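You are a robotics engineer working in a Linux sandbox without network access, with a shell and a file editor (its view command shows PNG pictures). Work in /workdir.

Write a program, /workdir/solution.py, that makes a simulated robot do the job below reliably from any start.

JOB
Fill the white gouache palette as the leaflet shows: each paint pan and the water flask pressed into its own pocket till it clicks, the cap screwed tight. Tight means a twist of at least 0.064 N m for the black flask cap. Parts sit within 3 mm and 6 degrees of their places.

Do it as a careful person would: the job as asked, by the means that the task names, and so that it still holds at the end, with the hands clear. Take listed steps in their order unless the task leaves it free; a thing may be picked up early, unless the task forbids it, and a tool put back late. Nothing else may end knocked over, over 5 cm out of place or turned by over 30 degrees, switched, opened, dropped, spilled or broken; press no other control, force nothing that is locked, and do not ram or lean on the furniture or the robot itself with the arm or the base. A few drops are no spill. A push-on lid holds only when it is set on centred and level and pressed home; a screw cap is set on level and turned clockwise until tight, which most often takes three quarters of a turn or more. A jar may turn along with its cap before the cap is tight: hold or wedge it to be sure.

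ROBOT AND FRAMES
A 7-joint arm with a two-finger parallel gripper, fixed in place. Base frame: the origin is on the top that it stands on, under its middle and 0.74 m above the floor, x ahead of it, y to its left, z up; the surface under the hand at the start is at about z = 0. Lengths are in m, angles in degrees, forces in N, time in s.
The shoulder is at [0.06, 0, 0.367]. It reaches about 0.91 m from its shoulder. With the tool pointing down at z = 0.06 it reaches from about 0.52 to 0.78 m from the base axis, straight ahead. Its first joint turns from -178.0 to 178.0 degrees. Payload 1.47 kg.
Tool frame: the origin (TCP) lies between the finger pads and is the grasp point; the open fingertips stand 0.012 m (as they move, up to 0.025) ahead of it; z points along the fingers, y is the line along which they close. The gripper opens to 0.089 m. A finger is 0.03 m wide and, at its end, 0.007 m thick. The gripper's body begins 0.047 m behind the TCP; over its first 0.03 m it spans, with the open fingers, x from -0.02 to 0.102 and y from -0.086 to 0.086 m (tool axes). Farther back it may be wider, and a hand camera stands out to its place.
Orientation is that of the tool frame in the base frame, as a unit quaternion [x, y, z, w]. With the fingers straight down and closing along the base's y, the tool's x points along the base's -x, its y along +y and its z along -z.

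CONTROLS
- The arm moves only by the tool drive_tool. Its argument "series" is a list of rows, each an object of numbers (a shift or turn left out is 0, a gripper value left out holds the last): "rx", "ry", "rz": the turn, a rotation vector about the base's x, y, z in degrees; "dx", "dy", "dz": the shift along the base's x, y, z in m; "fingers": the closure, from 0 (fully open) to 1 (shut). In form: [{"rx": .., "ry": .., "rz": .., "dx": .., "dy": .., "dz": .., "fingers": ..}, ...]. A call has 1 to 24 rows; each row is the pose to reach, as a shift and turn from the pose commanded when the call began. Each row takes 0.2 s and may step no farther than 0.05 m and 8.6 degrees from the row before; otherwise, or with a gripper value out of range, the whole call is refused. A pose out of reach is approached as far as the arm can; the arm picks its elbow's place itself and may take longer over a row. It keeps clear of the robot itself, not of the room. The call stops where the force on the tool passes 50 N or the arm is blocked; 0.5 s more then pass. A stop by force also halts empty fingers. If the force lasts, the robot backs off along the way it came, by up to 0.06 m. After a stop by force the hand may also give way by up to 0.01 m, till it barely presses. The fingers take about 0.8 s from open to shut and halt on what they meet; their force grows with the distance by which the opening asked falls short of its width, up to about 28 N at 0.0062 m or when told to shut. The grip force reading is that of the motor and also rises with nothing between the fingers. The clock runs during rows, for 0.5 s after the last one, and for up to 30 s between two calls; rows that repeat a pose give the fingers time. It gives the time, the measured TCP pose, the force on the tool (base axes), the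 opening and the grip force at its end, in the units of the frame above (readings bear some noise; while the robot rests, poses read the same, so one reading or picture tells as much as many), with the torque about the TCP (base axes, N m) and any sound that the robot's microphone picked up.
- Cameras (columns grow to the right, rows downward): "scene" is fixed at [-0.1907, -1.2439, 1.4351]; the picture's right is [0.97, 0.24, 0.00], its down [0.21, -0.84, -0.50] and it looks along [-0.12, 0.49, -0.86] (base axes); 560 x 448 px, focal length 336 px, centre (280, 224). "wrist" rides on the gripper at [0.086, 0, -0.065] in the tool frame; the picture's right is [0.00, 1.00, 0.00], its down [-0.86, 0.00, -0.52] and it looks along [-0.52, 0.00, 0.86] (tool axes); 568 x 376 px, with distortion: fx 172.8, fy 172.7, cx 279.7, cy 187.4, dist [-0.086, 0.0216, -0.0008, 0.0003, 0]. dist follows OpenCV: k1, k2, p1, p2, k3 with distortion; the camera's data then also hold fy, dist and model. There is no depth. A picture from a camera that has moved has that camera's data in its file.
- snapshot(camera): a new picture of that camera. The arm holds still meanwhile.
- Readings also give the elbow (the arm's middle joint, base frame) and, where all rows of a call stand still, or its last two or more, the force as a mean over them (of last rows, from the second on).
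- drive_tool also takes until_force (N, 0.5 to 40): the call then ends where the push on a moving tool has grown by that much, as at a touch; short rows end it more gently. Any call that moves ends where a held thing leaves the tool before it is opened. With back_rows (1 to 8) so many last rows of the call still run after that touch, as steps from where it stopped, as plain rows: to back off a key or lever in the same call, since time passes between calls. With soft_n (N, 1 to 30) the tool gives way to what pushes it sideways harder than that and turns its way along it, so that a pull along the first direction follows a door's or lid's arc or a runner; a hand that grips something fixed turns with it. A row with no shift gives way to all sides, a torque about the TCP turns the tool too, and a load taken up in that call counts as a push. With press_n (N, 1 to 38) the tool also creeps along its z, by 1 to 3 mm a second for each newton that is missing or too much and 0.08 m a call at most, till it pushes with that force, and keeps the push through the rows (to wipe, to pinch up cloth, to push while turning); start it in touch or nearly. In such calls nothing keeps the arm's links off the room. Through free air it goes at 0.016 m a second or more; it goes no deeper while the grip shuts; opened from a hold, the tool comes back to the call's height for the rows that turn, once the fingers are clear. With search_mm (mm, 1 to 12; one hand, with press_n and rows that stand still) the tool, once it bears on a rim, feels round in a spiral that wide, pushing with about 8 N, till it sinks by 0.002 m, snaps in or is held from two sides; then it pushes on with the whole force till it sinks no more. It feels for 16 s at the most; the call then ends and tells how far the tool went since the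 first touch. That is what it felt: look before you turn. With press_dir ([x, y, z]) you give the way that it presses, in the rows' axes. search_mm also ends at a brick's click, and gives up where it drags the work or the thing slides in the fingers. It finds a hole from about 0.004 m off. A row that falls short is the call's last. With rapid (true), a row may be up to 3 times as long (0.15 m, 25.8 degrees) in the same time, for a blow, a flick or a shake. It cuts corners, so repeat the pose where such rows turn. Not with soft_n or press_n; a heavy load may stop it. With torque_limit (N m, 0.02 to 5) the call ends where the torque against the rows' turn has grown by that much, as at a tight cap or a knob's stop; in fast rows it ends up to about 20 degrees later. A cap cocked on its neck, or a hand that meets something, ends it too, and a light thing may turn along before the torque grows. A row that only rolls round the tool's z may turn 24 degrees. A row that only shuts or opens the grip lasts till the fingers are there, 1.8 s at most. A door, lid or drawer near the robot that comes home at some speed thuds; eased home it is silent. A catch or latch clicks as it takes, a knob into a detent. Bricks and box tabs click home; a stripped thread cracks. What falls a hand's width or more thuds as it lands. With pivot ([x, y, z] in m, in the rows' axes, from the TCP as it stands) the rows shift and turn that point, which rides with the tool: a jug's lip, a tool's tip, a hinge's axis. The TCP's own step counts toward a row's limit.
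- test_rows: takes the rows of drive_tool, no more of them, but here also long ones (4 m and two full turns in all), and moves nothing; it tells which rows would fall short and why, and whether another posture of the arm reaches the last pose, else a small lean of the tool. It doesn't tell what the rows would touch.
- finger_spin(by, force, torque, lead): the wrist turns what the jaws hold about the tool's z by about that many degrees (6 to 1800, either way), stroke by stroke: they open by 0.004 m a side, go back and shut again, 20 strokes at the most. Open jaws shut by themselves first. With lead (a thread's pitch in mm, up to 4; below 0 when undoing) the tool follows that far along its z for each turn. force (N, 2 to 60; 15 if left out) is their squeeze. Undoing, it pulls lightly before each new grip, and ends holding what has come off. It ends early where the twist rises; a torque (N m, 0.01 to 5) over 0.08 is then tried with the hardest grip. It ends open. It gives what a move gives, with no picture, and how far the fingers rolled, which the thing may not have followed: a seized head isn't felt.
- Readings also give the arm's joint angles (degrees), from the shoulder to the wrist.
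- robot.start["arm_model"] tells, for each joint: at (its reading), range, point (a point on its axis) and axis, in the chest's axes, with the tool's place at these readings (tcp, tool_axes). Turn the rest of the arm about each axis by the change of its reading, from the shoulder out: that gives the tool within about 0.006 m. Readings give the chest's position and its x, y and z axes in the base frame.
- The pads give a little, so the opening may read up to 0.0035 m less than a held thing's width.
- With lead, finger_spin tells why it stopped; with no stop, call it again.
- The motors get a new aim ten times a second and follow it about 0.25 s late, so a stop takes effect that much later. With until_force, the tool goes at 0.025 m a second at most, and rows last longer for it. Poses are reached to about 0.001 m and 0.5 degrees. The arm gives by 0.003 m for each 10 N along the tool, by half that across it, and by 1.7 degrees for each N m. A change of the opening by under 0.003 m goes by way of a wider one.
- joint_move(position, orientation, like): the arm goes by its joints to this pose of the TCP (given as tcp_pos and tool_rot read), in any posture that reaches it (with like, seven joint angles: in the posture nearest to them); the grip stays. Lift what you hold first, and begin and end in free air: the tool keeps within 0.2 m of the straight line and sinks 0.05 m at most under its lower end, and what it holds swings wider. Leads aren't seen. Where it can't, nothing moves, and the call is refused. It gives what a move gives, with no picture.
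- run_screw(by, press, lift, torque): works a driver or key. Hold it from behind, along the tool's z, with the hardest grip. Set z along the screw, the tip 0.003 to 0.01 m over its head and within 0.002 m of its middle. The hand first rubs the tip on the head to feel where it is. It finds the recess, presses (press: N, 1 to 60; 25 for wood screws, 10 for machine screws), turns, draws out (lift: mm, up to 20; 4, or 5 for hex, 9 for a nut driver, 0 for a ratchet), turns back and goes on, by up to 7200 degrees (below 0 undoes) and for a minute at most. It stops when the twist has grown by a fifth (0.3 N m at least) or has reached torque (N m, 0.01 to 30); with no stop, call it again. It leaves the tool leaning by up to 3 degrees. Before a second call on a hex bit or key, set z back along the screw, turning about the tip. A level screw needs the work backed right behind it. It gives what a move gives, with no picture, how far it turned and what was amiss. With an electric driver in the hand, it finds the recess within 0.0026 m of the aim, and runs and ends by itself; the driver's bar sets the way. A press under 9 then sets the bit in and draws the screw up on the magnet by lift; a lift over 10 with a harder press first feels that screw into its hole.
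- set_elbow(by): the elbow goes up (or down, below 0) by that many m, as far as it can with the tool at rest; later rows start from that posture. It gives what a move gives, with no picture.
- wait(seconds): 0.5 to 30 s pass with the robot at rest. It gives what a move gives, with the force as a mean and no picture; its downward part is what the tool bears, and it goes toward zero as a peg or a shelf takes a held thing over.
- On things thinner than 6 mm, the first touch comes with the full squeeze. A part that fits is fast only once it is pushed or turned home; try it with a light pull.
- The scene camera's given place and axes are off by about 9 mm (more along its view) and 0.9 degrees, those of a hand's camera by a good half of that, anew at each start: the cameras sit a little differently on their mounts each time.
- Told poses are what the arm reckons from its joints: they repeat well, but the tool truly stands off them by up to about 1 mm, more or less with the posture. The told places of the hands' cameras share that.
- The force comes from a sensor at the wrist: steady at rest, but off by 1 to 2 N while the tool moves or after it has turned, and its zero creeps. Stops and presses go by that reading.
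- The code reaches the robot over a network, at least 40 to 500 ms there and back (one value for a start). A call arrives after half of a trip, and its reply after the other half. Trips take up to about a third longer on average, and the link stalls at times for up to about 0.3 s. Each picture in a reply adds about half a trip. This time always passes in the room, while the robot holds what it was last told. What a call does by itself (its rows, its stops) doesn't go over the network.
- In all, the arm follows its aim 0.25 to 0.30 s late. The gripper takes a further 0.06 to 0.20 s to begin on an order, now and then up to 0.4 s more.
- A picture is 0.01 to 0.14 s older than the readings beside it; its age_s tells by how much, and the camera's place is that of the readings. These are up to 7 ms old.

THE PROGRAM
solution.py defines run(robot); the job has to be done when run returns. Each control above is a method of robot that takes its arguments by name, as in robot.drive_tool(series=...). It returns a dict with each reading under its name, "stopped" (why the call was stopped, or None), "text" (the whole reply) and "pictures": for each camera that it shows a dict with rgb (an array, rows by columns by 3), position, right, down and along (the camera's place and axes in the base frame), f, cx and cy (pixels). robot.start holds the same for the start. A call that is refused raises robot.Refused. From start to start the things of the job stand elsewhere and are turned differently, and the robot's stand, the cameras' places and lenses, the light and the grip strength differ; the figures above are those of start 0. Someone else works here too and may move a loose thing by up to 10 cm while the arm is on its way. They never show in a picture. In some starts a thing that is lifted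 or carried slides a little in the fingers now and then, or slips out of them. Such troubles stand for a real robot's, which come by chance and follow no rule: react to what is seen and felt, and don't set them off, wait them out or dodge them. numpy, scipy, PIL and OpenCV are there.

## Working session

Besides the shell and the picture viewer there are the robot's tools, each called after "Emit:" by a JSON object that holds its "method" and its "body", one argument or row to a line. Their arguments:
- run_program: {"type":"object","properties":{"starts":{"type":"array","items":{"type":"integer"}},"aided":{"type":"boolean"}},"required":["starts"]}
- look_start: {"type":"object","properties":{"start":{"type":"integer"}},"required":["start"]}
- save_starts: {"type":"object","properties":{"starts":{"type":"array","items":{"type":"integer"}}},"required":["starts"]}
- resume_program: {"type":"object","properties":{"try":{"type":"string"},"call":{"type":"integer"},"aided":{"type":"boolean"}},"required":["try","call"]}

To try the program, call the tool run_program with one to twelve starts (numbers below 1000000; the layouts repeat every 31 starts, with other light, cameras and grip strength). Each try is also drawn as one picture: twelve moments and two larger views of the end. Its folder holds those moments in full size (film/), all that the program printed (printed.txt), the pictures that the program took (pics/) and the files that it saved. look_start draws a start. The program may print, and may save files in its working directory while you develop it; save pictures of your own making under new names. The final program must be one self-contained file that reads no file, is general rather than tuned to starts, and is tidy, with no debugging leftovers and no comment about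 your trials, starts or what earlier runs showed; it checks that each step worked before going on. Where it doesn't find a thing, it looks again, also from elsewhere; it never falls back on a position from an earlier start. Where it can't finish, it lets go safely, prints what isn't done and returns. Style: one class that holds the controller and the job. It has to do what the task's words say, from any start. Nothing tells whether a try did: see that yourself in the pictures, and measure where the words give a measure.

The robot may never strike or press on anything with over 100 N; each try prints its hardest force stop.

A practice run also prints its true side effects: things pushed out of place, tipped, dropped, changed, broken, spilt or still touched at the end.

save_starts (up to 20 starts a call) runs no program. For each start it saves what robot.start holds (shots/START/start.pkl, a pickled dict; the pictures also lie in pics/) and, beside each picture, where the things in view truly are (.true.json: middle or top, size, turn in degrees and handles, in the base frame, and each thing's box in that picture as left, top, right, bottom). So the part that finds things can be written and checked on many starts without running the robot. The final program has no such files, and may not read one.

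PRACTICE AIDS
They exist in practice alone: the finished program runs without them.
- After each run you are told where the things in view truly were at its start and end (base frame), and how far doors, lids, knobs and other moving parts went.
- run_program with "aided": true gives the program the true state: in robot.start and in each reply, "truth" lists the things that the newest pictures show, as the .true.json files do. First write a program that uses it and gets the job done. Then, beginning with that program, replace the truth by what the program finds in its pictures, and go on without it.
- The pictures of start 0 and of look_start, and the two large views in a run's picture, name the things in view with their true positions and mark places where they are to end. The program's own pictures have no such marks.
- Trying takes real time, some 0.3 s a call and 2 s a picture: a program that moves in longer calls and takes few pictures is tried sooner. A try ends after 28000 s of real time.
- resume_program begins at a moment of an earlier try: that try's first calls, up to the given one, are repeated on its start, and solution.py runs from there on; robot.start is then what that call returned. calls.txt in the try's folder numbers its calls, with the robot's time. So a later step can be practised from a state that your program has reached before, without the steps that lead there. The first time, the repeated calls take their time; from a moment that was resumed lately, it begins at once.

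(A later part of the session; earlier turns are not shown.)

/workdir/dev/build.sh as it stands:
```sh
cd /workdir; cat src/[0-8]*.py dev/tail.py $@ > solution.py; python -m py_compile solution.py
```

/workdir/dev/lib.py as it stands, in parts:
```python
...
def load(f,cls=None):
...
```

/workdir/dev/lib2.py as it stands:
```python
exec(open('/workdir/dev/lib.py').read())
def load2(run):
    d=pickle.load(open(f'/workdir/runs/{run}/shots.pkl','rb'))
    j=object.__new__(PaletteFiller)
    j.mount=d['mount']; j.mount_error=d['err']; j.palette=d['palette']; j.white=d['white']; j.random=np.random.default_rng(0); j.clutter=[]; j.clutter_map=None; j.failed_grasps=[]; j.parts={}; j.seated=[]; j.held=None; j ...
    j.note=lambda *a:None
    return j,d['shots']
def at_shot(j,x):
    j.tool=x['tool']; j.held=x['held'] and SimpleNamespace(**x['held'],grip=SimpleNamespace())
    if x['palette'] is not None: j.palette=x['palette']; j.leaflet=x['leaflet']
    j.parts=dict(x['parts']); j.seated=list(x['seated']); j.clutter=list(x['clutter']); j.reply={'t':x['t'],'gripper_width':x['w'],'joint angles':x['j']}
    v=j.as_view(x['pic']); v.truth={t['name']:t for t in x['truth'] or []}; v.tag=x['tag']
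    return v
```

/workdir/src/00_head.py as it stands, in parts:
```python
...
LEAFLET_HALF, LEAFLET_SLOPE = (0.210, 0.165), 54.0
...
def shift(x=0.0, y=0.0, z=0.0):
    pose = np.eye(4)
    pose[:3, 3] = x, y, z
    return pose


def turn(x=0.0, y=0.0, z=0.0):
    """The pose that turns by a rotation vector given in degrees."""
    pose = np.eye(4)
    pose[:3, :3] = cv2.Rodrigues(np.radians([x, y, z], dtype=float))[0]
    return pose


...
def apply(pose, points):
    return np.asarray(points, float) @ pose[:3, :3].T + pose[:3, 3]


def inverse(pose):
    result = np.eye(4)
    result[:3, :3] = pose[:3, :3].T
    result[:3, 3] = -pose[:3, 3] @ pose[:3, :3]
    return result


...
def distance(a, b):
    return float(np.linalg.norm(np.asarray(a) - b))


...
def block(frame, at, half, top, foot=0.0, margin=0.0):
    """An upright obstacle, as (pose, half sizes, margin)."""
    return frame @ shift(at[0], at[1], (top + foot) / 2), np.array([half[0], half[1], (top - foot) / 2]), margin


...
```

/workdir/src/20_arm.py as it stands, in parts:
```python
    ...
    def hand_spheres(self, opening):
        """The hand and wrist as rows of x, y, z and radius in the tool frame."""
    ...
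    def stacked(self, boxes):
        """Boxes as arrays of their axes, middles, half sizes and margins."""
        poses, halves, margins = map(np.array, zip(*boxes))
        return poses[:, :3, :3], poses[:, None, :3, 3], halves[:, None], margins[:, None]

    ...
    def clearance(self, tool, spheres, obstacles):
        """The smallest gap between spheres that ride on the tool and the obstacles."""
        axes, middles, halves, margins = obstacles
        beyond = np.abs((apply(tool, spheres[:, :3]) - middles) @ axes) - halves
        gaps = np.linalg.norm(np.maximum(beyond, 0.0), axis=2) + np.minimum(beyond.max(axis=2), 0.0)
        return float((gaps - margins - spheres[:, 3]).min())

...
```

Emit:
{"method": "run_program", "body": {
  "starts": [310,314,315,316,318,321,323,333,334,335,338,339]
}}

```text
start 310: the program ran to its end; ended at 517 s after 377 calls; force stops 0; side effects: none; picture: runs/043_start310/film.png
truly, at the start (base frame, m): orange paint pan middle [0.332, -0.656, 0.016], turned 58.0 degrees; red paint pan middle [0.286, -0.303, 0.016], turned -20.0 degrees; blue paint pan middle [0.405, -0.184, 0.016], turned 121.0 degrees; green paint pan middle [0.239, -0.71, 0.016], turned 14.0 degrees; brown paint pan middle [0.279, -0.109, 0.007], turned 11.0 degrees; water flask middle [0.232, -0.565, 0.035], turned -4.0 degrees; black flask cap middle [0.238, -0.655, 0.017], turned 166.0 degrees; white gouache palette middle [0.33, -0.46, 0.02], turned -90.0 degrees; gouache work board middle [0.33, -0.46, 0.008], turned -90.0 degrees
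truly, at the end (base frame, m): yellow paint pan middle [0.308, -0.359, 0.026], turned 90.0 degrees; orange paint pan middle [0.308, -0.386, 0.026], turned 90.0 degrees; red paint pan middle [0.308, -0.413, 0.026], turned -90.0 degrees; blue paint pan middle [0.308, -0.44, 0.026], turned 90.0 degrees; green paint pan middle [0.308, -0.467, 0.026], turned -90.0 degrees; brown paint pan middle [0.308, -0.494, 0.026], turned 90.0 degrees; water flask middle [0.33, -0.551, 0.045], turned -90.0 degrees; black flask cap middle [0.33, -0.551, 0.067], turned 176.0 degrees; white gouache palette middle [0.33, -0.459, 0.02], turned -90.0 degrees; gouache work board middle [0.33, -0.46, 0.008], turned -90.0 degrees; gouache set leaflet middle [0.576, -0.419, 0.133], turned -89.0 degrees
The palette is filled and the cap is tight.

start 314: the program ran to its end; ended at 432 s after 293 calls; force stops 0; side effects: none; picture: runs/043_start314/film.png
truly, at the start (base frame, m): yellow paint pan middle [0.424, -0.196, 0.016], turned -52.0 degrees; orange paint pan middle [0.657, -0.323, 0.016], turned 90.0 degrees; red paint pan middle [0.528, 0.008, 0.016], turned -44.0 degrees; blue paint pan middle [0.245, -0.129, 0.007], turned 20.0 degrees; green paint pan middle [0.784, -0.227, 0.016], turned 26.0 degrees; brown paint pan middle [0.496, -0.315, 0.007], turned 150.0 degrees; water flask middle [0.666, -0.103, 0.035], turned -134.0 degrees; black flask cap middle [0.624, -0.392, 0.017], turned 67.0 degrees; white gouache palette middle [0.523, -0.127, 0.02], turned -45.0 degrees; gouache work board middle [0.523, -0.127, 0.008], turned -45.0 degrees; gouache set leaflet middle [0.734, 0.042, 0.133], turned -45.0 degrees
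truly, at the end (base frame, m): yellow paint pan middle [0.437, -0.072, 0.026], turned -45.0 degrees; orange paint pan middle [0.456, -0.091, 0.026], turned 135.0 degrees; red paint pan middle [0.475, -0.11, 0.026], turned -45.0 degrees; blue paint pan middle [0.494, -0.129, 0.026], turned -45.0 degrees; green paint pan middle [0.513, -0.148, 0.026], turned 135.0 degrees; brown paint pan middle [0.532, -0.167, 0.026], turned 135.0 degrees; water flask middle [0.588, -0.192, 0.045], turned 135.0 degrees; black flask cap middle [0.588, -0.192, 0.067], turned 88.0 degrees; white gouache palette middle [0.523, -0.127, 0.02], turned -45.0 degrees; gouache work board middle [0.523, -0.127, 0.008], turned -45.0 degrees; gouache set leaflet middle [0.734, 0.042, 0.133], turned -45.0 degrees
The palette is filled and the cap is tight.

start 315: the program ran to its end; ended at 498 s after 323 calls; force stops 0; side effects: none; picture: runs/043_start315/film.png
truly, at the start (base frame, m): yellow paint pan middle [0.462, -0.116, 0.016], turned 144.0 degrees; orange paint pan middle [0.748, -0.177, 0.016], turned 81.0 degrees; red paint pan middle [0.532, 0.086, 0.016], turned -167.0 degrees; blue paint pan middle [0.275, -0.021, 0.007], turned 124.0 degrees; green paint pan middle [0.543, -0.29, 0.007], turned 9.0 degrees; brown paint pan middle [0.389, 0.205, 0.016], turned 109.0 degrees; water flask middle [0.597, 0.03, 0.035], turned 22.0 degrees; black flask cap middle [0.507, -0.234, 0.012], turned 144.0 degrees; white gouache palette middle [0.523, -0.057, 0.02], turned -45.0 degrees; gouache work board middle [0.523, -0.057, 0.008], turned -45.0 degrees
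truly, at the end (base frame, m): yellow paint pan middle [0.437, -0.002, 0.026], turned 135.0 degrees; orange paint pan middle [0.456, -0.021, 0.026], turned 135.0 degrees; red paint pan middle [0.475, -0.04, 0.026], turned 135.0 degrees; blue paint pan middle [0.494, -0.059, 0.026], turned 135.0 degrees; green paint pan middle [0.513, -0.078, 0.026], turned -45.0 degrees; brown paint pan middle [0.532, -0.097, 0.026], turned 135.0 degrees; water flask middle [0.588, -0.122, 0.045], turned -45.0 degrees; black flask cap middle [0.588, -0.122, 0.067], turned -155.0 degrees; white gouache palette middle [0.523, -0.057, 0.02], turned -45.0 degrees; gouache work board middle [0.523, -0.057, 0.008], turned -45.0 degrees; gouache set leaflet middle [0.724, 0.099, 0.133], turned -45.0 degrees
The palette is filled and the cap is tight.

start 316: the program ran to its end; ended at 380 s after 254 calls; force stops 0; side effects: none; picture: runs/043_start316/film.png
truly, at the start (base frame, m): yellow paint pan middle [0.717, -0.193, 0.012], turned -136.0 degrees; orange paint pan middle [0.23, -0.333, 0.016], turned 126.0 degrees; red paint pan middle [0.658, -0.276, 0.016], turned 139.0 degrees; blue paint pan middle [0.732, -0.248, 0.016], turned 49.0 degrees; brown paint pan middle [0.505, -0.235, 0.016], turned 161.0 degrees; water flask middle [0.271, -0.42, 0.035], turned 47.0 degrees; black flask cap middle [0.304, -0.214, 0.017], turned 136.0 degrees
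truly, at the end (base frame, m): yellow paint pan middle [0.54, -0.308, 0.026], turned 179.0 degrees; orange paint pan middle [0.513, -0.308, 0.026], turned 179.0 degrees; red paint pan middle [0.486, -0.308, 0.026], turned 179.0 degrees; blue paint pan middle [0.459, -0.308, 0.026], turned 0.0 degrees; green paint pan middle [0.432, -0.308, 0.026], turned 0.0 degrees; brown paint pan middle [0.405, -0.308, 0.026], turned 180.0 degrees; water flask middle [0.348, -0.33, 0.045], turned 0.0 degrees; black flask cap middle [0.348, -0.33, 0.067], turned 121.0 degrees; white gouache palette middle [0.44, -0.33, 0.02], turned -180.0 degrees; gouache work board middle [0.44, -0.33, 0.008], turned 180.0 degrees; gouache set leaflet middle [0.401, -0.588, 0.133], turned 177.0 degrees
The palette is filled and the cap is tight.

start 318: the program ran to its end; ended at 492 s after 341 calls; force stops 0; side effects: none; picture: runs/043_start318/film.png
truly, at the start (base frame, m): yellow paint pan middle [0.343, 0.185, 0.007], turned 72.0 degrees; orange paint pan middle [0.38, -0.27, 0.007], turned 21.0 degrees; red paint pan middle [0.296, -0.184, 0.007], turned 107.0 degrees; blue paint pan middle [0.334, 0.095, 0.016], turned 70.0 degrees; green paint pan middle [0.63, -0.145, 0.016], turned -21.0 degrees; water flask middle [0.581, -0.25, 0.035], turned 11.0 degrees; black flask cap middle [0.602, -0.404, 0.017], turned 123.0 degrees; gouache set leaflet middle [0.685, 0.014, 0.133], turned -45.0 degrees; white gouache palette middle [0.453, -0.127, 0.02], turned -45.0 degrees; gouache work board middle [0.453, -0.127, 0.008], turned -45.0 degrees; teal t-shirt middle [0.193, 0.34, 0.036], its own corners (two of the hem, then the upper outer ends) [[0.175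, 0.347, 0.025], [0.185, 0.329, 0.005], [0.25, 0.37, 0.005], [0.136, 0.25, 0.012]], the middle of its top edge [0.235, 0.294, 0.005], 19% lying open; sample basket middle [0.191, 0.332, 0.03], turned -45.0 degrees
truly, at the end (base frame, m): yellow paint pan middle [0.367, -0.072, 0.026], turned 134.0 degrees; orange paint pan middle [0.386, -0.091, 0.026], turned -46.0 degrees; red paint pan middle [0.405, -0.11, 0.026], turned 135.0 degrees; blue paint pan middle [0.424, -0.129, 0.026], turned 135.0 degrees; green paint pan middle [0.443, -0.148, 0.026], turned -46.0 degrees; brown paint pan middle [0.462, -0.168, 0.026], turned 135.0 degrees; water flask middle [0.518, -0.192, 0.045], turned -45.0 degrees; black flask cap middle [0.518, -0.192, 0.067], turned 151.0 degrees; white gouache palette middle [0.453, -0.127, 0.02], turned -45.0 degrees; gouache work board middle [0.453, -0.127, 0.008], turned -45.0 degrees; gouache set leaflet middle [0.685, 0.014, 0.133], turned -45.0 degrees
The palette is filled and the cap is tight.

start 321: the program ran to its end; ended at 549 s after 342 calls; force stops 0; side effects: none; picture: runs/043_start321/film.png
truly, at the start (base frame, m): yellow paint pan middle [0.549, 0.084, 0.016], turned -6.0 degrees; orange paint pan middle [0.775, -0.313, 0.007], turned -87.0 degrees; green paint pan middle [0.503, -0.167, 0.016], turned 117.0 degrees; brown paint pan middle [0.311, 0.157, 0.016], turned -39.0 degrees; water flask middle [0.686, -0.065, 0.035], turned 29.0 degrees; black flask cap middle [0.704, -0.323, 0.014], turned -29.0 degrees; gouache set leaflet middle [0.667, 0.174, 0.133], turned -44.0 degrees; teal t-shirt middle [0.264, 0.411, 0.036], its own corners (two of the hem, then the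 upper outer ends) [[0.246, 0.418, 0.025], [0.256, 0.399, 0.005], [0.32, 0.44, 0.005], [0.207, 0.32, 0.012]], the middle of its top edge [0.306, 0.365, 0.005], 19% lying open; sample basket middle [0.262, 0.403, 0.03], turned -45.0 degrees; white gouache palette middle [0.523, -0.057, 0.02], turned -45.0 degrees; gouache work board middle [0.523, -0.057, 0.008], turned -45.0 degrees
truly, at the end (base frame, m): yellow paint pan middle [0.436, -0.001, 0.026], turned -45.0 degrees; orange paint pan middle [0.455, -0.02, 0.026], turned -45.0 degrees; red paint pan middle [0.474, -0.04, 0.026], turned 135.0 degrees; blue paint pan middle [0.493, -0.059, 0.026], turned -45.0 degrees; green paint pan middle [0.512, -0.078, 0.026], turned 135.0 degrees; brown paint pan middle [0.532, -0.097, 0.026], turned -45.0 degrees; water flask middle [0.587, -0.122, 0.045], turned -45.0 degrees; black flask cap middle [0.587, -0.122, 0.067], turned -94.0 degrees; white gouache palette middle [0.522, -0.057, 0.02], turned -45.0 degrees; gouache work board middle [0.523, -0.057, 0.008], turned -45.0 degrees; gouache set leaflet middle [0.667, 0.174, 0.133], turned -44.0 degrees
The palette is filled and the cap is tight.

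start 323: the program ran to its end; ended at 623 s after 339 calls; force stops 0; side effects: none; picture: runs/043_start323/film.png
truly, at the start (base frame, m): yellow paint pan middle [0.341, 0.304, 0.007], turned 65.0 degrees; orange paint pan middle [0.785, -0.169, 0.015], turned 17.0 degrees; red paint pan middle [0.511, 0.125, 0.016], turned -104.0 degrees; blue paint pan middle [0.217, 0.208, 0.007], turned -102.0 degrees; green paint pan middle [0.42, -0.088, 0.016], turned -172.0 degrees; brown paint pan middle [0.315, 0.17, 0.016], turned 115.0 degrees; water flask middle [0.639, -0.155, 0.035], turned -129.0 degrees; black flask cap middle [0.708, -0.253, 0.013], turned 164.0 degrees; white gouache palette middle [0.488, -0.021, 0.02], turned -45.0 degrees; gouache work board middle [0.488, -0.021, 0.008], turned -45.0 degrees
truly, at the end (base frame, m): yellow paint pan middle [0.401, 0.033, 0.026], turned -45.0 degrees; orange paint pan middle [0.42, 0.014, 0.026], turned -45.0 degrees; red paint pan middle [0.439, -0.005, 0.026], turned -45.0 degrees; blue paint pan middle [0.458, -0.024, 0.026], turned 135.0 degrees; green paint pan middle [0.477, -0.043, 0.026], turned 134.0 degrees; brown paint pan middle [0.496, -0.062, 0.026], turned 135.0 degrees; water flask middle [0.552, -0.087, 0.045], turned -45.0 degrees; black flask cap middle [0.552, -0.087, 0.067], turned -117.0 degrees; white gouache palette middle [0.487, -0.022, 0.02], turned -45.0 degrees; gouache work board middle [0.488, -0.022, 0.008], turned -45.0 degrees; gouache set leaflet middle [0.693, 0.148, 0.133], turned -45.0 degrees
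The palette is filled and the cap is tight.

start 333: the program ran to its end; ended at 789 s after 408 calls; force stops 0; side effects: none; picture: runs/043_start333/film.png
truly, at the start (base frame, m): red paint pan middle [0.588, 0.274, 0.016], turned 144.0 degrees; blue paint pan middle [0.57, 0.346, 0.016], turned 117.0 degrees; green paint pan middle [0.39, -0.19, 0.014], turned 77.0 degrees; brown paint pan middle [0.624, 0.307, 0.016], turned 150.0 degrees; water flask middle [0.326, 0.156, 0.015], turned -98.0 degrees; black flask cap middle [0.317, 0.064, 0.017], turned 170.0 degrees; gouache set leaflet middle [0.659, -0.107, 0.133], turned -135.0 degrees; white gouache palette middle [0.474, 0.078, 0.02], turned -135.0 degrees; gouache work board middle [0.474, 0.078, 0.008], turned -135.0 degrees
truly, at the end (base frame, m): yellow paint pan middle [0.528, 0.164, 0.026], turned 45.0 degrees; orange paint pan middle [0.509, 0.145, 0.026], turned 45.0 degrees; red paint pan middle [0.489, 0.125, 0.026], turned 45.0 degrees; blue paint pan middle [0.47, 0.106, 0.026], turned 45.0 degrees; green paint pan middle [0.451, 0.087, 0.026], turned -135.0 degrees; brown paint pan middle [0.432, 0.068, 0.026], turned 45.0 degrees; water flask middle [0.408, 0.012, 0.045], turned -135.0 degrees; black flask cap middle [0.408, 0.012, 0.067], turned 150.0 degrees; white gouache palette middle [0.473, 0.077, 0.02], turned -135.0 degrees; gouache work board middle [0.473, 0.077, 0.008], turned -135.0 degrees; gouache set leaflet middle [0.659, -0.107, 0.133], turned -135.0 degrees
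The palette is filled and the cap is tight.

start 334: the program ran to its end; ended at 702 s after 462 calls; force stops 0; side effects: none; picture: runs/043_start334/film.png
truly, at the start (base frame, m): yellow paint pan middle [0.458, 0.177, 0.016], turned -52.0 degrees; orange paint pan middle [0.83, -0.152, 0.007], turned 134.0 degrees; red paint pan middle [0.333, 0.141, 0.011], turned 110.0 degrees; blue paint pan middle [0.457, 0.121, 0.016], turned -30.0 degrees; green paint pan middle [0.613, -0.346, 0.007], turned -129.0 degrees; brown paint pan middle [0.451, -0.139, 0.016], turned 174.0 degrees; water flask middle [0.648, -0.032, 0.035], turned -9.0 degrees; black flask cap middle [0.687, -0.365, 0.017], turned 179.0 degrees; teal t-shirt middle [0.3, 0.376, 0.036], its own corners (two of the hem, then the upper outer ends) [[0.281, 0.383, 0.025], [0.291, 0.364, 0.005], [0.356, 0.405, 0.005], [0.242, 0.285, 0.012]], the middle of its top edge [0.341, 0.329, 0.005], 19% lying open; sample basket middle [0.297, 0.368, 0.03], turned -45.0 degrees; gouache set leaflet middle [0.722, 0.111, 0.133], turned -48.0 degrees
truly, at the end (base frame, m): yellow paint pan middle [0.471, -0.037, 0.026], turned -45.0 degrees; orange paint pan middle [0.49, -0.056, 0.026], turned 135.0 degrees; red paint pan middle [0.509, -0.076, 0.026], turned 134.0 degrees; blue paint pan middle [0.528, -0.095, 0.026], turned -45.0 degrees; green paint pan middle [0.547, -0.114, 0.026], turned 135.0 degrees; brown paint pan middle [0.566, -0.133, 0.026], turned 136.0 degrees; water flask middle [0.622, -0.158, 0.045], turned -46.0 degrees; black flask cap middle [0.622, -0.158, 0.067], turned -110.0 degrees; white gouache palette middle [0.557, -0.093, 0.02], turned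 -45.0 degrees; gouache work board middle [0.558, -0.093, 0.008], turned -45.0 degrees; gouache set leaflet middle [0.722, 0.111, 0.133], turned -48.0 degrees
The palette is filled and the cap is tight.

start 335: the program ran to its end; ended at 411 s after 275 calls; force stops 0; side effects: none; picture: runs/043_start335/film.png
truly, at the start (base frame, m): yellow paint pan middle [0.185, -0.386, 0.016], turned -102.0 degrees; red paint pan middle [0.353, -0.083, 0.016], turned 165.0 degrees; blue paint pan middle [0.366, -0.24, 0.016], turned 176.0 degrees; green paint pan middle [0.326, -0.592, 0.016], turned -160.0 degrees; brown paint pan middle [0.193, -0.244, 0.016], turned 11.0 degrees; water flask middle [0.195, -0.668, 0.026], turned 88.0 degrees; black flask cap middle [0.253, -0.661, 0.008], turned -152.0 degrees; gouache set leaflet middle [0.541, -0.263, 0.133], turned -90.0 degrees; white gouache palette middle [0.28, -0.31, 0.02], turned -90.0 degrees; gouache work board middle [0.28, -0.31, 0.008], turned -90.0 degrees
truly, at the end (base frame, m): yellow paint pan middle [0.258, -0.209, 0.026], turned -90.0 degrees; orange paint pan middle [0.258, -0.236, 0.026], turned -90.0 degrees; red paint pan middle [0.258, -0.263, 0.026], turned 90.0 degrees; blue paint pan middle [0.258, -0.29, 0.026], turned 90.0 degrees; green paint pan middle [0.258, -0.317, 0.026], turned -90.0 degrees; brown paint pan middle [0.258, -0.344, 0.026], turned 91.0 degrees; water flask middle [0.28, -0.401, 0.045], turned 91.0 degrees; black flask cap middle [0.28, -0.401, 0.067], turned -150.0 degrees; white gouache palette middle [0.28, -0.309, 0.02], turned -90.0 degrees; gouache work board middle [0.28, -0.31, 0.008], turned -90.0 degrees; gouache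 set leaflet middle [0.545, -0.261, 0.133], turned -91.0 degrees
The palette is filled and the cap is tight.

start 338: the program ran to its end; ended at 550 s after 327 calls; force stops 0; side effects: none; picture: runs/043_start338/film.png
truly, at the start (base frame, m): yellow paint pan middle [0.556, 0.015, 0.016], turned 56.0 degrees; orange paint pan middle [0.66, -0.222, 0.016], turned 82.0 degrees; red paint pan middle [0.307, -0.059, 0.016], turned 4.0 degrees; blue paint pan middle [0.242, 0.089, 0.016], turned 31.0 degrees; green paint pan middle [0.415, -0.208, 0.013], turned 122.0 degrees; water flask middle [0.358, -0.178, 0.026], turned -109.0 degrees; black flask cap middle [0.521, -0.341, 0.008], turned 179.0 degrees; gouache set leaflet middle [0.673, 0.093, 0.133], turned -45.0 degrees; white gouache palette middle [0.488, -0.092, 0.02], turned -45.0 degrees; gouache work board middle [0.488, -0.092, 0.008], turned -45.0 degrees; teal t-shirt middle [0.229, 0.376, 0.036], its own corners (two of the hem, then the upper outer ends) [[0.21, 0.383, 0.025], [0.221, 0.364, 0.005], [0.285, 0.405, 0.005], [0.172, 0.285, 0.012]], the middle of its top edge [0.27, 0.329, 0.005], 19% lying open; sample basket middle [0.226, 0.368, 0.03], turned -45.0 degrees
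truly, at the end (base frame, m): yellow paint pan middle [0.402, -0.036, 0.026], turned 135.0 degrees; orange paint pan middle [0.421, -0.055, 0.026], turned 134.0 degrees; red paint pan middle [0.44, -0.074, 0.026], turned -45.0 degrees; blue paint pan middle [0.459, -0.094, 0.026], turned -45.0 degrees; green paint pan middle [0.478, -0.113, 0.026], turned 134.0 degrees; brown paint pan middle [0.497, -0.132, 0.026], turned -45.0 degrees; water flask middle [0.553, -0.157, 0.045], turned -45.0 degrees; black flask cap middle [0.553, -0.157, 0.067], turned -164.0 degrees; white gouache palette middle [0.488, -0.092, 0.02], turned -45.0 degrees; gouache work board middle [0.488, -0.092, 0.008], turned -45.0 degrees; gouache set leaflet middle [0.673, 0.093, 0.133], turned -45.0 degrees
The palette is filled and the cap is tight.

start 339: the program ran to its end; ended at 501 s after 306 calls; force stops 0; side effects: none; picture: runs/043_start339/film.png
truly, at the start (base frame, m): yellow paint pan middle [0.37, 0.24, 0.016], turned -128.0 degrees; orange paint pan middle [0.245, 0.049, 0.016], turned -140.0 degrees; red paint pan middle [0.572, 0.532, 0.007], turned 74.0 degrees; blue paint pan middle [0.485, 0.366, 0.016], turned 1.0 degrees; green paint pan middle [0.344, 0.059, 0.016], turned -5.0 degrees; brown paint pan middle [0.5, 0.461, 0.007], turned 36.0 degrees; water flask middle [0.301, 0.191, 0.035], turned -16.0 degrees; black flask cap middle [0.47, 0.087, 0.017], turned 120.0 degrees; white gouache palette middle [0.474, 0.219, 0.02], turned -135.0 degrees; gouache work board middle [0.474, 0.219, 0.008], turned -135.0 degrees; gouache set leaflet middle [0.622, 0.012, 0.133], turned -137.0 degrees
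truly, at the end (base frame, m): yellow paint pan middle [0.528, 0.305, 0.026], turned -135.0 degrees; orange paint pan middle [0.509, 0.286, 0.026], turned -135.0 degrees; red paint pan middle [0.49, 0.267, 0.026], turned 45.0 degrees; blue paint pan middle [0.471, 0.248, 0.026], turned 45.0 degrees; green paint pan middle [0.452, 0.229, 0.026], turned 45.0 degrees; brown paint pan middle [0.433, 0.21, 0.026], turned 45.0 degrees; water flask middle [0.408, 0.154, 0.045], turned -135.0 degrees; black flask cap middle [0.408, 0.154, 0.067], turned 103.0 degrees; white gouache palette middle [0.473, 0.219, 0.02], turned -135.0 degrees; gouache work board middle [0.473, 0.219, 0.008], turned -135.0 degrees; gouache set leaflet middle [0.622, 0.012, 0.133], turned -137.0 degrees
The palette is filled and the cap is tight.
```

```bash
cd /workdir; cp solution.py dev/final_043.py; for s in 333 334 323 335; do echo == $s; awk '{if ($2-p>9) printf "%s:%s +%.0f %s; ", $1,$2,$2-p,$4; p=$2} END{print ""}' runs/043_start$s/calls.txt; done; ls runs/043_start335/pics | head -5; ls runs/043_start335/pics | wc -l; cat runs/043_start335/pics/$(ls runs/043_start335/pics | grep json | sed -n 3p); sh dev/build.sh
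```

```text
== 333
51:100.2 +14 test_rows; 307:561.5 +12 test_rows; 382:752.9 +49 finger_spin; 
== 334
57:92.6 +15 test_rows; 441:676.8 +49 finger_spin; 
== 323
50:88.3 +13 test_rows; 318:593.8 +49 finger_spin; 
== 335
44:71.6 +16 test_rows; 252:386.6 +59 finger_spin; 
000_scene.json
000_scene.png
000_wrist.json
000_wrist.png
004_wrist.json
122
{"position": [0.2291, -0.2911, 0.4095], "right": [-0.0004, 1.0, 0.0015], "down": [0.8559, -0.0005, 0.5172], "along": [0.5172, 0.0015, -0.8559], "f": 172.8, "cx": 279.7, "cy": 187.4, "fy": 172.7, "dist": [-0.086, 0.0216, -0.0008, 0.0003, 0], "model": "radial", "age_s": 0.037}
```

Emit:
{"method": "run_program", "body": {
  "starts": [335,333,334],
  "aided": true
}}

```text
start 335: the program ran to its end; ended at 449 s after 316 calls; force stops 0; side effects: none; picture: runs/044_start335/film.png
truly, at the start (base frame, m): yellow paint pan middle [0.185, -0.386, 0.016], turned -102.0 degrees; red paint pan middle [0.353, -0.083, 0.016], turned 165.0 degrees; blue paint pan middle [0.366, -0.24, 0.016], turned 176.0 degrees; green paint pan middle [0.326, -0.592, 0.016], turned -160.0 degrees; brown paint pan middle [0.193, -0.244, 0.016], turned 11.0 degrees; water flask middle [0.195, -0.668, 0.026], turned 88.0 degrees; black flask cap middle [0.253, -0.661, 0.008], turned -152.0 degrees; gouache set leaflet middle [0.541, -0.263, 0.133], turned -90.0 degrees; white gouache palette middle [0.28, -0.31, 0.02], turned -90.0 degrees; gouache work board middle [0.28, -0.31, 0.008], turned -90.0 degrees
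truly, at the end (base frame, m): yellow paint pan middle [0.258, -0.21, 0.026], turned -90.0 degrees; orange paint pan middle [0.258, -0.237, 0.026], turned -90.0 degrees; red paint pan middle [0.258, -0.264, 0.026], turned 90.0 degrees; blue paint pan middle [0.258, -0.291, 0.026], turned 90.0 degrees; green paint pan middle [0.258, -0.318, 0.026], turned -90.0 degrees; brown paint pan middle [0.258, -0.345, 0.026], turned 90.0 degrees; water flask middle [0.28, -0.402, 0.045], turned 90.0 degrees; black flask cap middle [0.28, -0.402, 0.067], turned -154.0 degrees; white gouache palette middle [0.28, -0.31, 0.02], turned -90.0 degrees; gouache work board middle [0.28, -0.31, 0.008], turned -90.0 degrees; gouache set leaflet middle [0.546, -0.261, 0.133], turned -90.0 degrees
[197] blue SETBACK it swung round in the fingers
[335] cap SETBACK the arm was stopped (stopped in row 10: the held thing left the tool; the commanded pose i
[426] cap   spin [-0.6 -0.   0.8] 712.0 the twist at the wrist rose to the torque asked for
The palette is filled and the cap is tight.
catches 7 {'pop', 'snap'} cpu 42 shots 64

start 333: the program ran to its end; ended at 698 s after 364 calls; force stops 0; side effects: none; picture: runs/044_start333/film.png
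truly, at the start (base frame, m): red paint pan middle [0.588, 0.274, 0.016], turned 144.0 degrees; blue paint pan middle [0.57, 0.346, 0.016], turned 117.0 degrees; green paint pan middle [0.39, -0.19, 0.014], turned 77.0 degrees; brown paint pan middle [0.624, 0.307, 0.016], turned 150.0 degrees; water flask middle [0.326, 0.156, 0.015], turned -98.0 degrees; black flask cap middle [0.317, 0.064, 0.017], turned 170.0 degrees; gouache set leaflet middle [0.659, -0.107, 0.133], turned -135.0 degrees; white gouache palette middle [0.474, 0.078, 0.02], turned -135.0 degrees; gouache work board middle [0.474, 0.078, 0.008], turned -135.0 degrees
truly, at the end (base frame, m): yellow paint pan middle [0.528, 0.164, 0.026], turned 45.0 degrees; orange paint pan middle [0.509, 0.145, 0.026], turned 45.0 degrees; red paint pan middle [0.49, 0.126, 0.026], turned 45.0 degrees; blue paint pan middle [0.471, 0.106, 0.026], turned 45.0 degrees; green paint pan middle [0.451, 0.087, 0.026], turned -135.0 degrees; brown paint pan middle [0.432, 0.068, 0.026], turned 45.0 degrees; water flask middle [0.408, 0.012, 0.045], turned -135.0 degrees; black flask cap middle [0.408, 0.012, 0.067], turned 165.0 degrees; white gouache palette middle [0.473, 0.077, 0.02], turned -135.0 degrees; gouache work board middle [0.473, 0.077, 0.008], turned -135.0 degrees; gouache set leaflet middle [0.659, -0.107, 0.133], turned -135.0 degrees
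[565] cap SETBACK it is no longer there
[658] cap   spin [ 0.7 -1.5  1.2] 711.0 the twist at the wrist rose to the torque asked for
The palette is filled and the cap is tight.
catches 7 {'pop', 'snap'} cpu 57 shots 73

start 334: the program ran to its end; ended at 649 s after 426 calls; force stops 0; side effects: none; picture: runs/044_start334/film.png
truly, at the start (base frame, m): yellow paint pan middle [0.458, 0.177, 0.016], turned -52.0 degrees; orange paint pan middle [0.83, -0.152, 0.007], turned 134.0 degrees; red paint pan middle [0.333, 0.141, 0.011], turned 110.0 degrees; blue paint pan middle [0.457, 0.121, 0.016], turned -30.0 degrees; green paint pan middle [0.613, -0.346, 0.007], turned -129.0 degrees; brown paint pan middle [0.451, -0.139, 0.016], turned 174.0 degrees; water flask middle [0.648, -0.032, 0.035], turned -9.0 degrees; black flask cap middle [0.687, -0.365, 0.017], turned 179.0 degrees; teal t-shirt middle [0.3, 0.376, 0.036], its own corners (two of the hem, then the upper outer ends) [[0.281, 0.383, 0.025], [0.291, 0.364, 0.005], [0.356, 0.405, 0.005], [0.242, 0.285, 0.012]], the middle of its top edge [0.341, 0.329, 0.005], 19% lying open; sample basket middle [0.297, 0.368, 0.03], turned -45.0 degrees; gouache set leaflet middle [0.722, 0.111, 0.133], turned -48.0 degrees
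truly, at the end (base frame, m): yellow paint pan middle [0.472, -0.037, 0.026], turned -45.0 degrees; orange paint pan middle [0.491, -0.056, 0.026], turned 135.0 degrees; red paint pan middle [0.51, -0.075, 0.026], turned 134.0 degrees; blue paint pan middle [0.529, -0.095, 0.026], turned -45.0 degrees; green paint pan middle [0.548, -0.114, 0.026], turned 135.0 degrees; brown paint pan middle [0.567, -0.133, 0.026], turned 135.0 degrees; water flask middle [0.623, -0.158, 0.045], turned -45.0 degrees; black flask cap middle [0.623, -0.158, 0.067], turned -126.0 degrees; white gouache palette middle [0.558, -0.093, 0.02], turned -45.0 degrees; gouache work board middle [0.558, -0.092, 0.008], turned -45.0 degrees; gouache set leaflet middle [0.722, 0.111, 0.133], turned -48.0 degrees
[204] red SETBACK the arm was stopped (stopped in row 10: the held thing left the tool; the commanded pose i
[213] red searching for red
[279] red SETBACK the arm was stopped (stopped in row 8: the held thing left the tool; the commanded pose is
[456] cap searching for cap
[624] cap   spin [1.1 0.8 1.7] 720.0 the twist at the wrist rose to the torque asked for
The palette is filled and the cap is tight.
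catches 7 {'snap', 'pop'} cpu 71 shots 92
```

```bash
cd /workdir; cat > dev/t_when.py <<'EOF'
exec(open('/workdir/dev/lib2.py').read())
run,thing=sys.argv[1:3]
j,S=load2(run); last=None; lt=0
for x in S:
    for t in x['truth'] or []:
        if thing in t['name']:
            c=np.array(t['centre'])
            if last is None or distance(c,last)>0.0008: print('between',lt,x['t'],x['tag'],x['step'],c,t['yaw'],t.get('tilt'),'model',x['leaflet'] is not None and thing=='leaflet' and (apply(x['leaflet']@turn(x=LEAFLET_SLOPE),[0,0.165,0]).round(3),round(np.degrees(np.arctan2(x['leaflet'][1,0],x['leaflet'][0,0])),1)))
            last=c; lt=x['t']
EOF
python dev/t_when.py 044_start335 leaflet; python dev/t_when.py 044_start333 cap; grep -n "cap" -A6 runs/044_start333/log.txt | sed -n '/\] cap$/,$p' | head -50 | cut -c1-140; grep -c centring runs/044_start333/log.txt
```

```text
between 0 2.8 find_palette yellow [ 0.541 -0.263  0.133] -90.0 0 model False
between 38.9 54.0 survey yellow [ 0.546 -0.261  0.133] -90.0 0 model (array([ 0.527, -0.308,  0.133]), np.float64(-90.0))
between 0 8.1 find_palette yellow [0.317 0.064 0.017] 170.0 0 model False
between 208.0 242.7 pick_up orange [0.317 0.063 0.017] 170.0 0 model False
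between 557.9 564.7 pick_up cap [ 0.313 -0.03   0.017] 169.0 0 model False
between 590.0 600.0 line_up cap [0.407 0.012 0.09 ] 165.0 0 model False
between 600.0 660.8 screw_on cap [0.408 0.012 0.068] 166.0 0 model False
between 660.8 687.2 inspect cap [0.408 0.012 0.067] 165.0 0 model False
149:[545] cap
150:[558]    fit cap 2 [0.58 1.  ] [ 120. -101.   17.] 0
151-[563]   grip spin 180 kind [0.03, 0.0, 0.0, 0.0, 0.0] square True
152:[565]    near cap 0.08 1.0
153-[565] SETBACK it is no longer there
154:[568] cap
155:[575]    fit cap 2 [0.2 1. ] [ 109. -117.   17.] 70
156:[575]    fit cap 1 [0.71 1.  ] [189. -37.  17.] 0
157:[583]    fit cap 2 [0.61 1.  ] [189. -37.  16.] 0
158-[589]   grip spin 120 kind [0.03, 0.0, 0.0, 0.0, 0.0] square True
159:[590]    near cap 0.62 1.0
160-[590]   shift [-0.5 -0.2  0. ]
161-[600]   to seat [92.  0. 67.] 0
162-[600]   TRUE in hand [-1.1  0.  -0.5] 0
163-[600] palette fit [-0.57 -0.13  0.03 -0.31] 77 78
164-[600]   in hand -0.4 -32.0 1.08 [0.41 1.  ]
165-[603]   lined up [-0.5 -0.3 16.4] [ 0.1  0.1 -0.1]
--
170:[661]    near cap 0.7 1.0
171:[661]   at cap (array([-1.2,  1. ,  0. ]), array([ 0. ,  0. , -1.5]))
172-[661]   pressing again flask
173-[676]   heard snap
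174-[691] palette fit [ 0.14 -0.51  0.04 -0.37] 164 168
175-[691]    near yellow 0.52 0.79
176-[691]   at yellow (array([0.9, 0.8, 0. ]), array([ 0. ,  0. , -0.2]))
177-[691]    near orange 0.57 0.84
--
187:[691]    near cap 0.69 1.0
188:[691]   at cap (array([-0.6, -0.3,  0. ]), array([ 0.,  0., -3.]))
189-[691] inspected 8
0
```

```bash
cd /workdir; cat > dev/t_leafgap.py <<'EOF'
exec(open('/workdir/dev/lib2.py').read())
import os
for r in sorted(glob.glob('runs/04[24]_*')+glob.glob('runs/039_*')):
    j,S=load2(r[5:]); d=pickle.load(open(r+'/shots.pkl','rb')); j.arm_model=d['arm_model']
    t=next((t for x in S for t in x['truth'] or [] if 'leaflet' in t['name']),None)
    if t is None: continue
    L=shift(*t['centre'][:2])@turn(z=t['yaw'])@shift(y=-0.097)
    ob=j.stacked([block(L@turn(x=LEAFLET_SLOPE),(0,LEAFLET_HALF[1]),LEAFLET_HALF,0.0,foot=-0.2)])
    sp=j.hand_spheres(0.0889); out=[]
    for n,(j0,t0,path,j1,ok) in enumerate(d['drives'][:16]):
        g=[j.clearance(p,sp,ob) for p in path]; k=int(np.argmin(g))
        if g[k]<0.015: out.append((n,round(g[k],3),path[k][:3,3].round(2).tolist()))
    print(r[5:],(apply(inverse(j.palette),L[:3,3])[:2]*1e3).round(),out)
EOF
python dev/t_leafgap.py; awk '$2>36 && $2<56' runs/044_start335/calls.txt | tr '\n' ';'
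```

```text
039_start110 [  9. 164.] []
039_start112 [ 38. 168.] []
039_start115 [ -7. 155.] []
039_start116 [ -0. 162.] []
039_start117 [-32. 163.] []
039_start119 [ 39. 167.] []
039_start120 [-19. 149.] []
039_start123 [  8. 166.] []
039_start127 [  0. 165.] []
039_start131 [  6. 164.] []
039_start75 [ 27. 168.] []
039_start85 [ -2. 164.] []
042_start115 [ -8. 155.] []
042_start200 [-45. 167.] []
042_start201 [ 91. 154.] []
042_start202 [ 85. 166.] []
042_start204 [-37. 158.] []
042_start206 [ 14. 173.] []
042_start207 [ 67. 168.] []
042_start218 [  1. 164.] []
042_start219 [-48. 158.] []
042_start226 [-33. 156.] []
042_start227 [ -1. 164.] []
042_start229 [ -0. 164.] []
044_start333 [ -1. 166.] []
044_start334 [-34. 163.] []
044_start335 [-46. 163.] []
31 37.9 s drive_tool;32 38.9 s drive_tool;33 38.9 s snapshot;34 39.1 s test_rows;35 42.9 s drive_tool;36 43.0 s snapshot;37 43.2 s test_rows;38 46.9 s drive_tool;39 47.0 s snapshot;40 47.2 s test_rows;41 51.8 s drive_tool;42 54.0 s drive_tool;43 54.0 s snapshot;
```

```bash
cd /workdir; cat > dev/t_x.py <<'EOF'
exec(open('/workdir/dev/lib2.py').read())
r='runs/044_start335'
j,S=load2(r[5:]); d=pickle.load(open(r+'/shots.pkl','rb')); j.arm_model=d['arm_model']
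t=next((t for x in S for t in x['truth'] or [] if 'leaflet' in t['name']),None); print(t)
L=shift(*t['centre'][:2])@turn(z=t['yaw'])@shift(y=-0.097)
ob=j.stacked([block(L@turn(x=LEAFLET_SLOPE),(0,LEAFLET_HALF[1]),LEAFLET_HALF,0.0,foot=-0.2)])
sp=j.hand_spheres(0.0889)
for x in S[:14]: print(x['t'],x['tag'],x['tool'][:3,3].round(2),x['j'],[t['centre'] for t in x['truth'] if 'leaflet' in t['name']])
for n,(j0,t0,path,j1,ok) in enumerate(d['drives'][:13]):
    g=[j.clearance(p,sp,ob) for p in path]; k=int(np.argmin(g))
    print(n,len(path),ok,round(g[k],3),path[k][:3,3].round(2),path[-1][:3,3].round(2),j1)
EOF
python dev/t_x.py; ls runs/044_start335/film
```

```text
{'name': 'gouache set leaflet', 'centre': [0.541, -0.263, 0.133], 'size': [0.42, 0.193, 0.265], 'yaw': -90.0, 'tilt': 0, 'foot_top_z': [0.0, 0.265]}
2.8 find_palette [ 0.31 -0.29  0.35] [-57.4, -16.7, 7.8, 131.0, 2.6, 65.7, 129.0] [[0.541, -0.263, 0.133]]
6.0 calibrate [ 0.32 -0.22  0.13] [-52.1, -0.3, 11.5, 155.9, 0.0, 24.4, 124.7] [[0.541, -0.263, 0.133]]
9.6 calibrate [ 0.34 -0.29  0.13] [-57.8, 10.3, 11.1, 141.7, -4.0, 28.4, 46.2] [[0.541, -0.263, 0.133]]
12.6 calibrate [ 0.18 -0.34  0.13] [-76.1, 2.0, 5.1, 152.9, -0.4, 25.0, -40.4] [[0.541, -0.263, 0.133]]
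16.1 calibrate [ 0.17 -0.31  0.13] [-72.9, -2.7, 2.9, 158.6, 0.4, 24.2, -115.3] [[0.541, -0.263, 0.133]]
22.3 survey [ 0.27 -0.53  0.21] [-68.5, 25.4, -0.5, 102.3, 0.6, 52.0, 5.8] [[0.541, -0.263, 0.133]]
26.1 survey [ 0.29 -0.14  0.22] [-44.4, -31.3, 13.6, 164.6, 9.3, 46.5, -54.4] [[0.541, -0.263, 0.133]]
30.1 survey [ 0.1  -0.45  0.22] [-69.4, 6.4, -16.1, 129.5, 3.1, 44.3, -87.5] []
33.0 survey [ 0.3  -0.63  0.22] [-64.8, 47.7, -6.8, 65.8, 5.3, 66.8, -71.5] []
38.9 survey [ 0.35 -0.06  0.22] [-25.2, -25.2, 14.6, 160.5, 9.0, 44.6, -48.3] [[0.541, -0.263, 0.133]]
42.9 survey [ 0.02 -0.25  0.22] [-90.8, -35.0, -8.7, 167.3, -6.6, 47.9, -78.3] []
46.9 survey [ 0.26 -0.65  0.22] [-71.4, 49.4, -2.9, 62.4, 2.2, 68.3, 16.0] []
54.0 survey [0.44 0.03 0.22] [-13.5, -6.7, 18.4, 144.2, 3.1, 42.4, 92.5] [[0.546, -0.261, 0.133]]
73.9 look_closely [ 0.26 -0.33  0.1 ] [-47.5, 13.5, -10.2, 145.9, 7.3, 20.9, 40.8] [[0.546, -0.261, 0.133]]
0 5 True 0.226 [ 0.4  -0.22  0.35] [ 0.31 -0.29  0.35] [-57.4, -16.7, 7.8, 131.0, 2.6, 65.7, 129.0]
1 10 True 0.152 [ 0.32 -0.22  0.13] [ 0.32 -0.22  0.13] [-52.1, -0.3, 11.5, 155.9, 0.0, 24.4, 124.7]
2 13 True 0.112 [ 0.34 -0.29  0.13] [ 0.34 -0.29  0.13] [-57.8, 10.3, 11.1, 141.7, -4.0, 28.4, 46.2]
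3 10 True 0.112 [ 0.34 -0.29  0.13] [ 0.18 -0.34  0.13] [-76.1, 2.0, 5.1, 152.9, -0.4, 25.0, -40.4]
4 13 True 0.244 [ 0.17 -0.33  0.13] [ 0.17 -0.3   0.13] [-72.9, -2.7, 2.9, 158.6, 0.4, 24.2, -115.3]
5 21 True 0.228 [ 0.27 -0.53  0.22] [ 0.27 -0.53  0.22] [-68.5, 25.4, -0.5, 102.3, 0.6, 52.0, 5.8]
6 15 True 0.171 [ 0.33 -0.28  0.22] [ 0.29 -0.14  0.22] [-44.4, -31.3, 13.6, 164.6, 9.3, 46.5, -54.4]
7 14 True 0.199 [ 0.29 -0.17  0.22] [ 0.1  -0.45  0.22] [-69.4, 6.4, -16.1, 129.5, 3.1, 44.3, -87.5]
8 10 True 0.234 [ 0.3  -0.63  0.22] [ 0.3  -0.63  0.22] [-64.8, 47.7, -6.8, 65.8, 5.3, 66.8, -71.5]
9 22 True 0.086 [ 0.43 -0.31  0.22] [ 0.35 -0.06  0.22] [-25.2, -25.2, 14.6, 160.5, 9.0, 44.6, -48.3]
10 14 True 0.157 [ 0.35 -0.06  0.22] [ 0.02 -0.25  0.22] [-90.8, -35.0, -8.7, 167.3, -6.6, 47.9, -78.3]
11 15 True 0.28 [ 0.26 -0.65  0.22] [ 0.26 -0.65  0.22] [-71.4, 49.4, -2.9, 62.4, 2.2, 68.3, 16.0]
12 27 True 0.025 [ 0.51 -0.19  0.22] [0.44 0.03 0.22] [-13.5, -6.7, 18.4, 144.2, 3.1, 42.4, 92.5]
00_0s.png
01_30s.png
02_52s.png
03_87s.png
04_108s.png
05_133s.png
06_157s.png
07_197s.png
08_231s.png
09_286s.png
10_335s.png
11_449s.png
```

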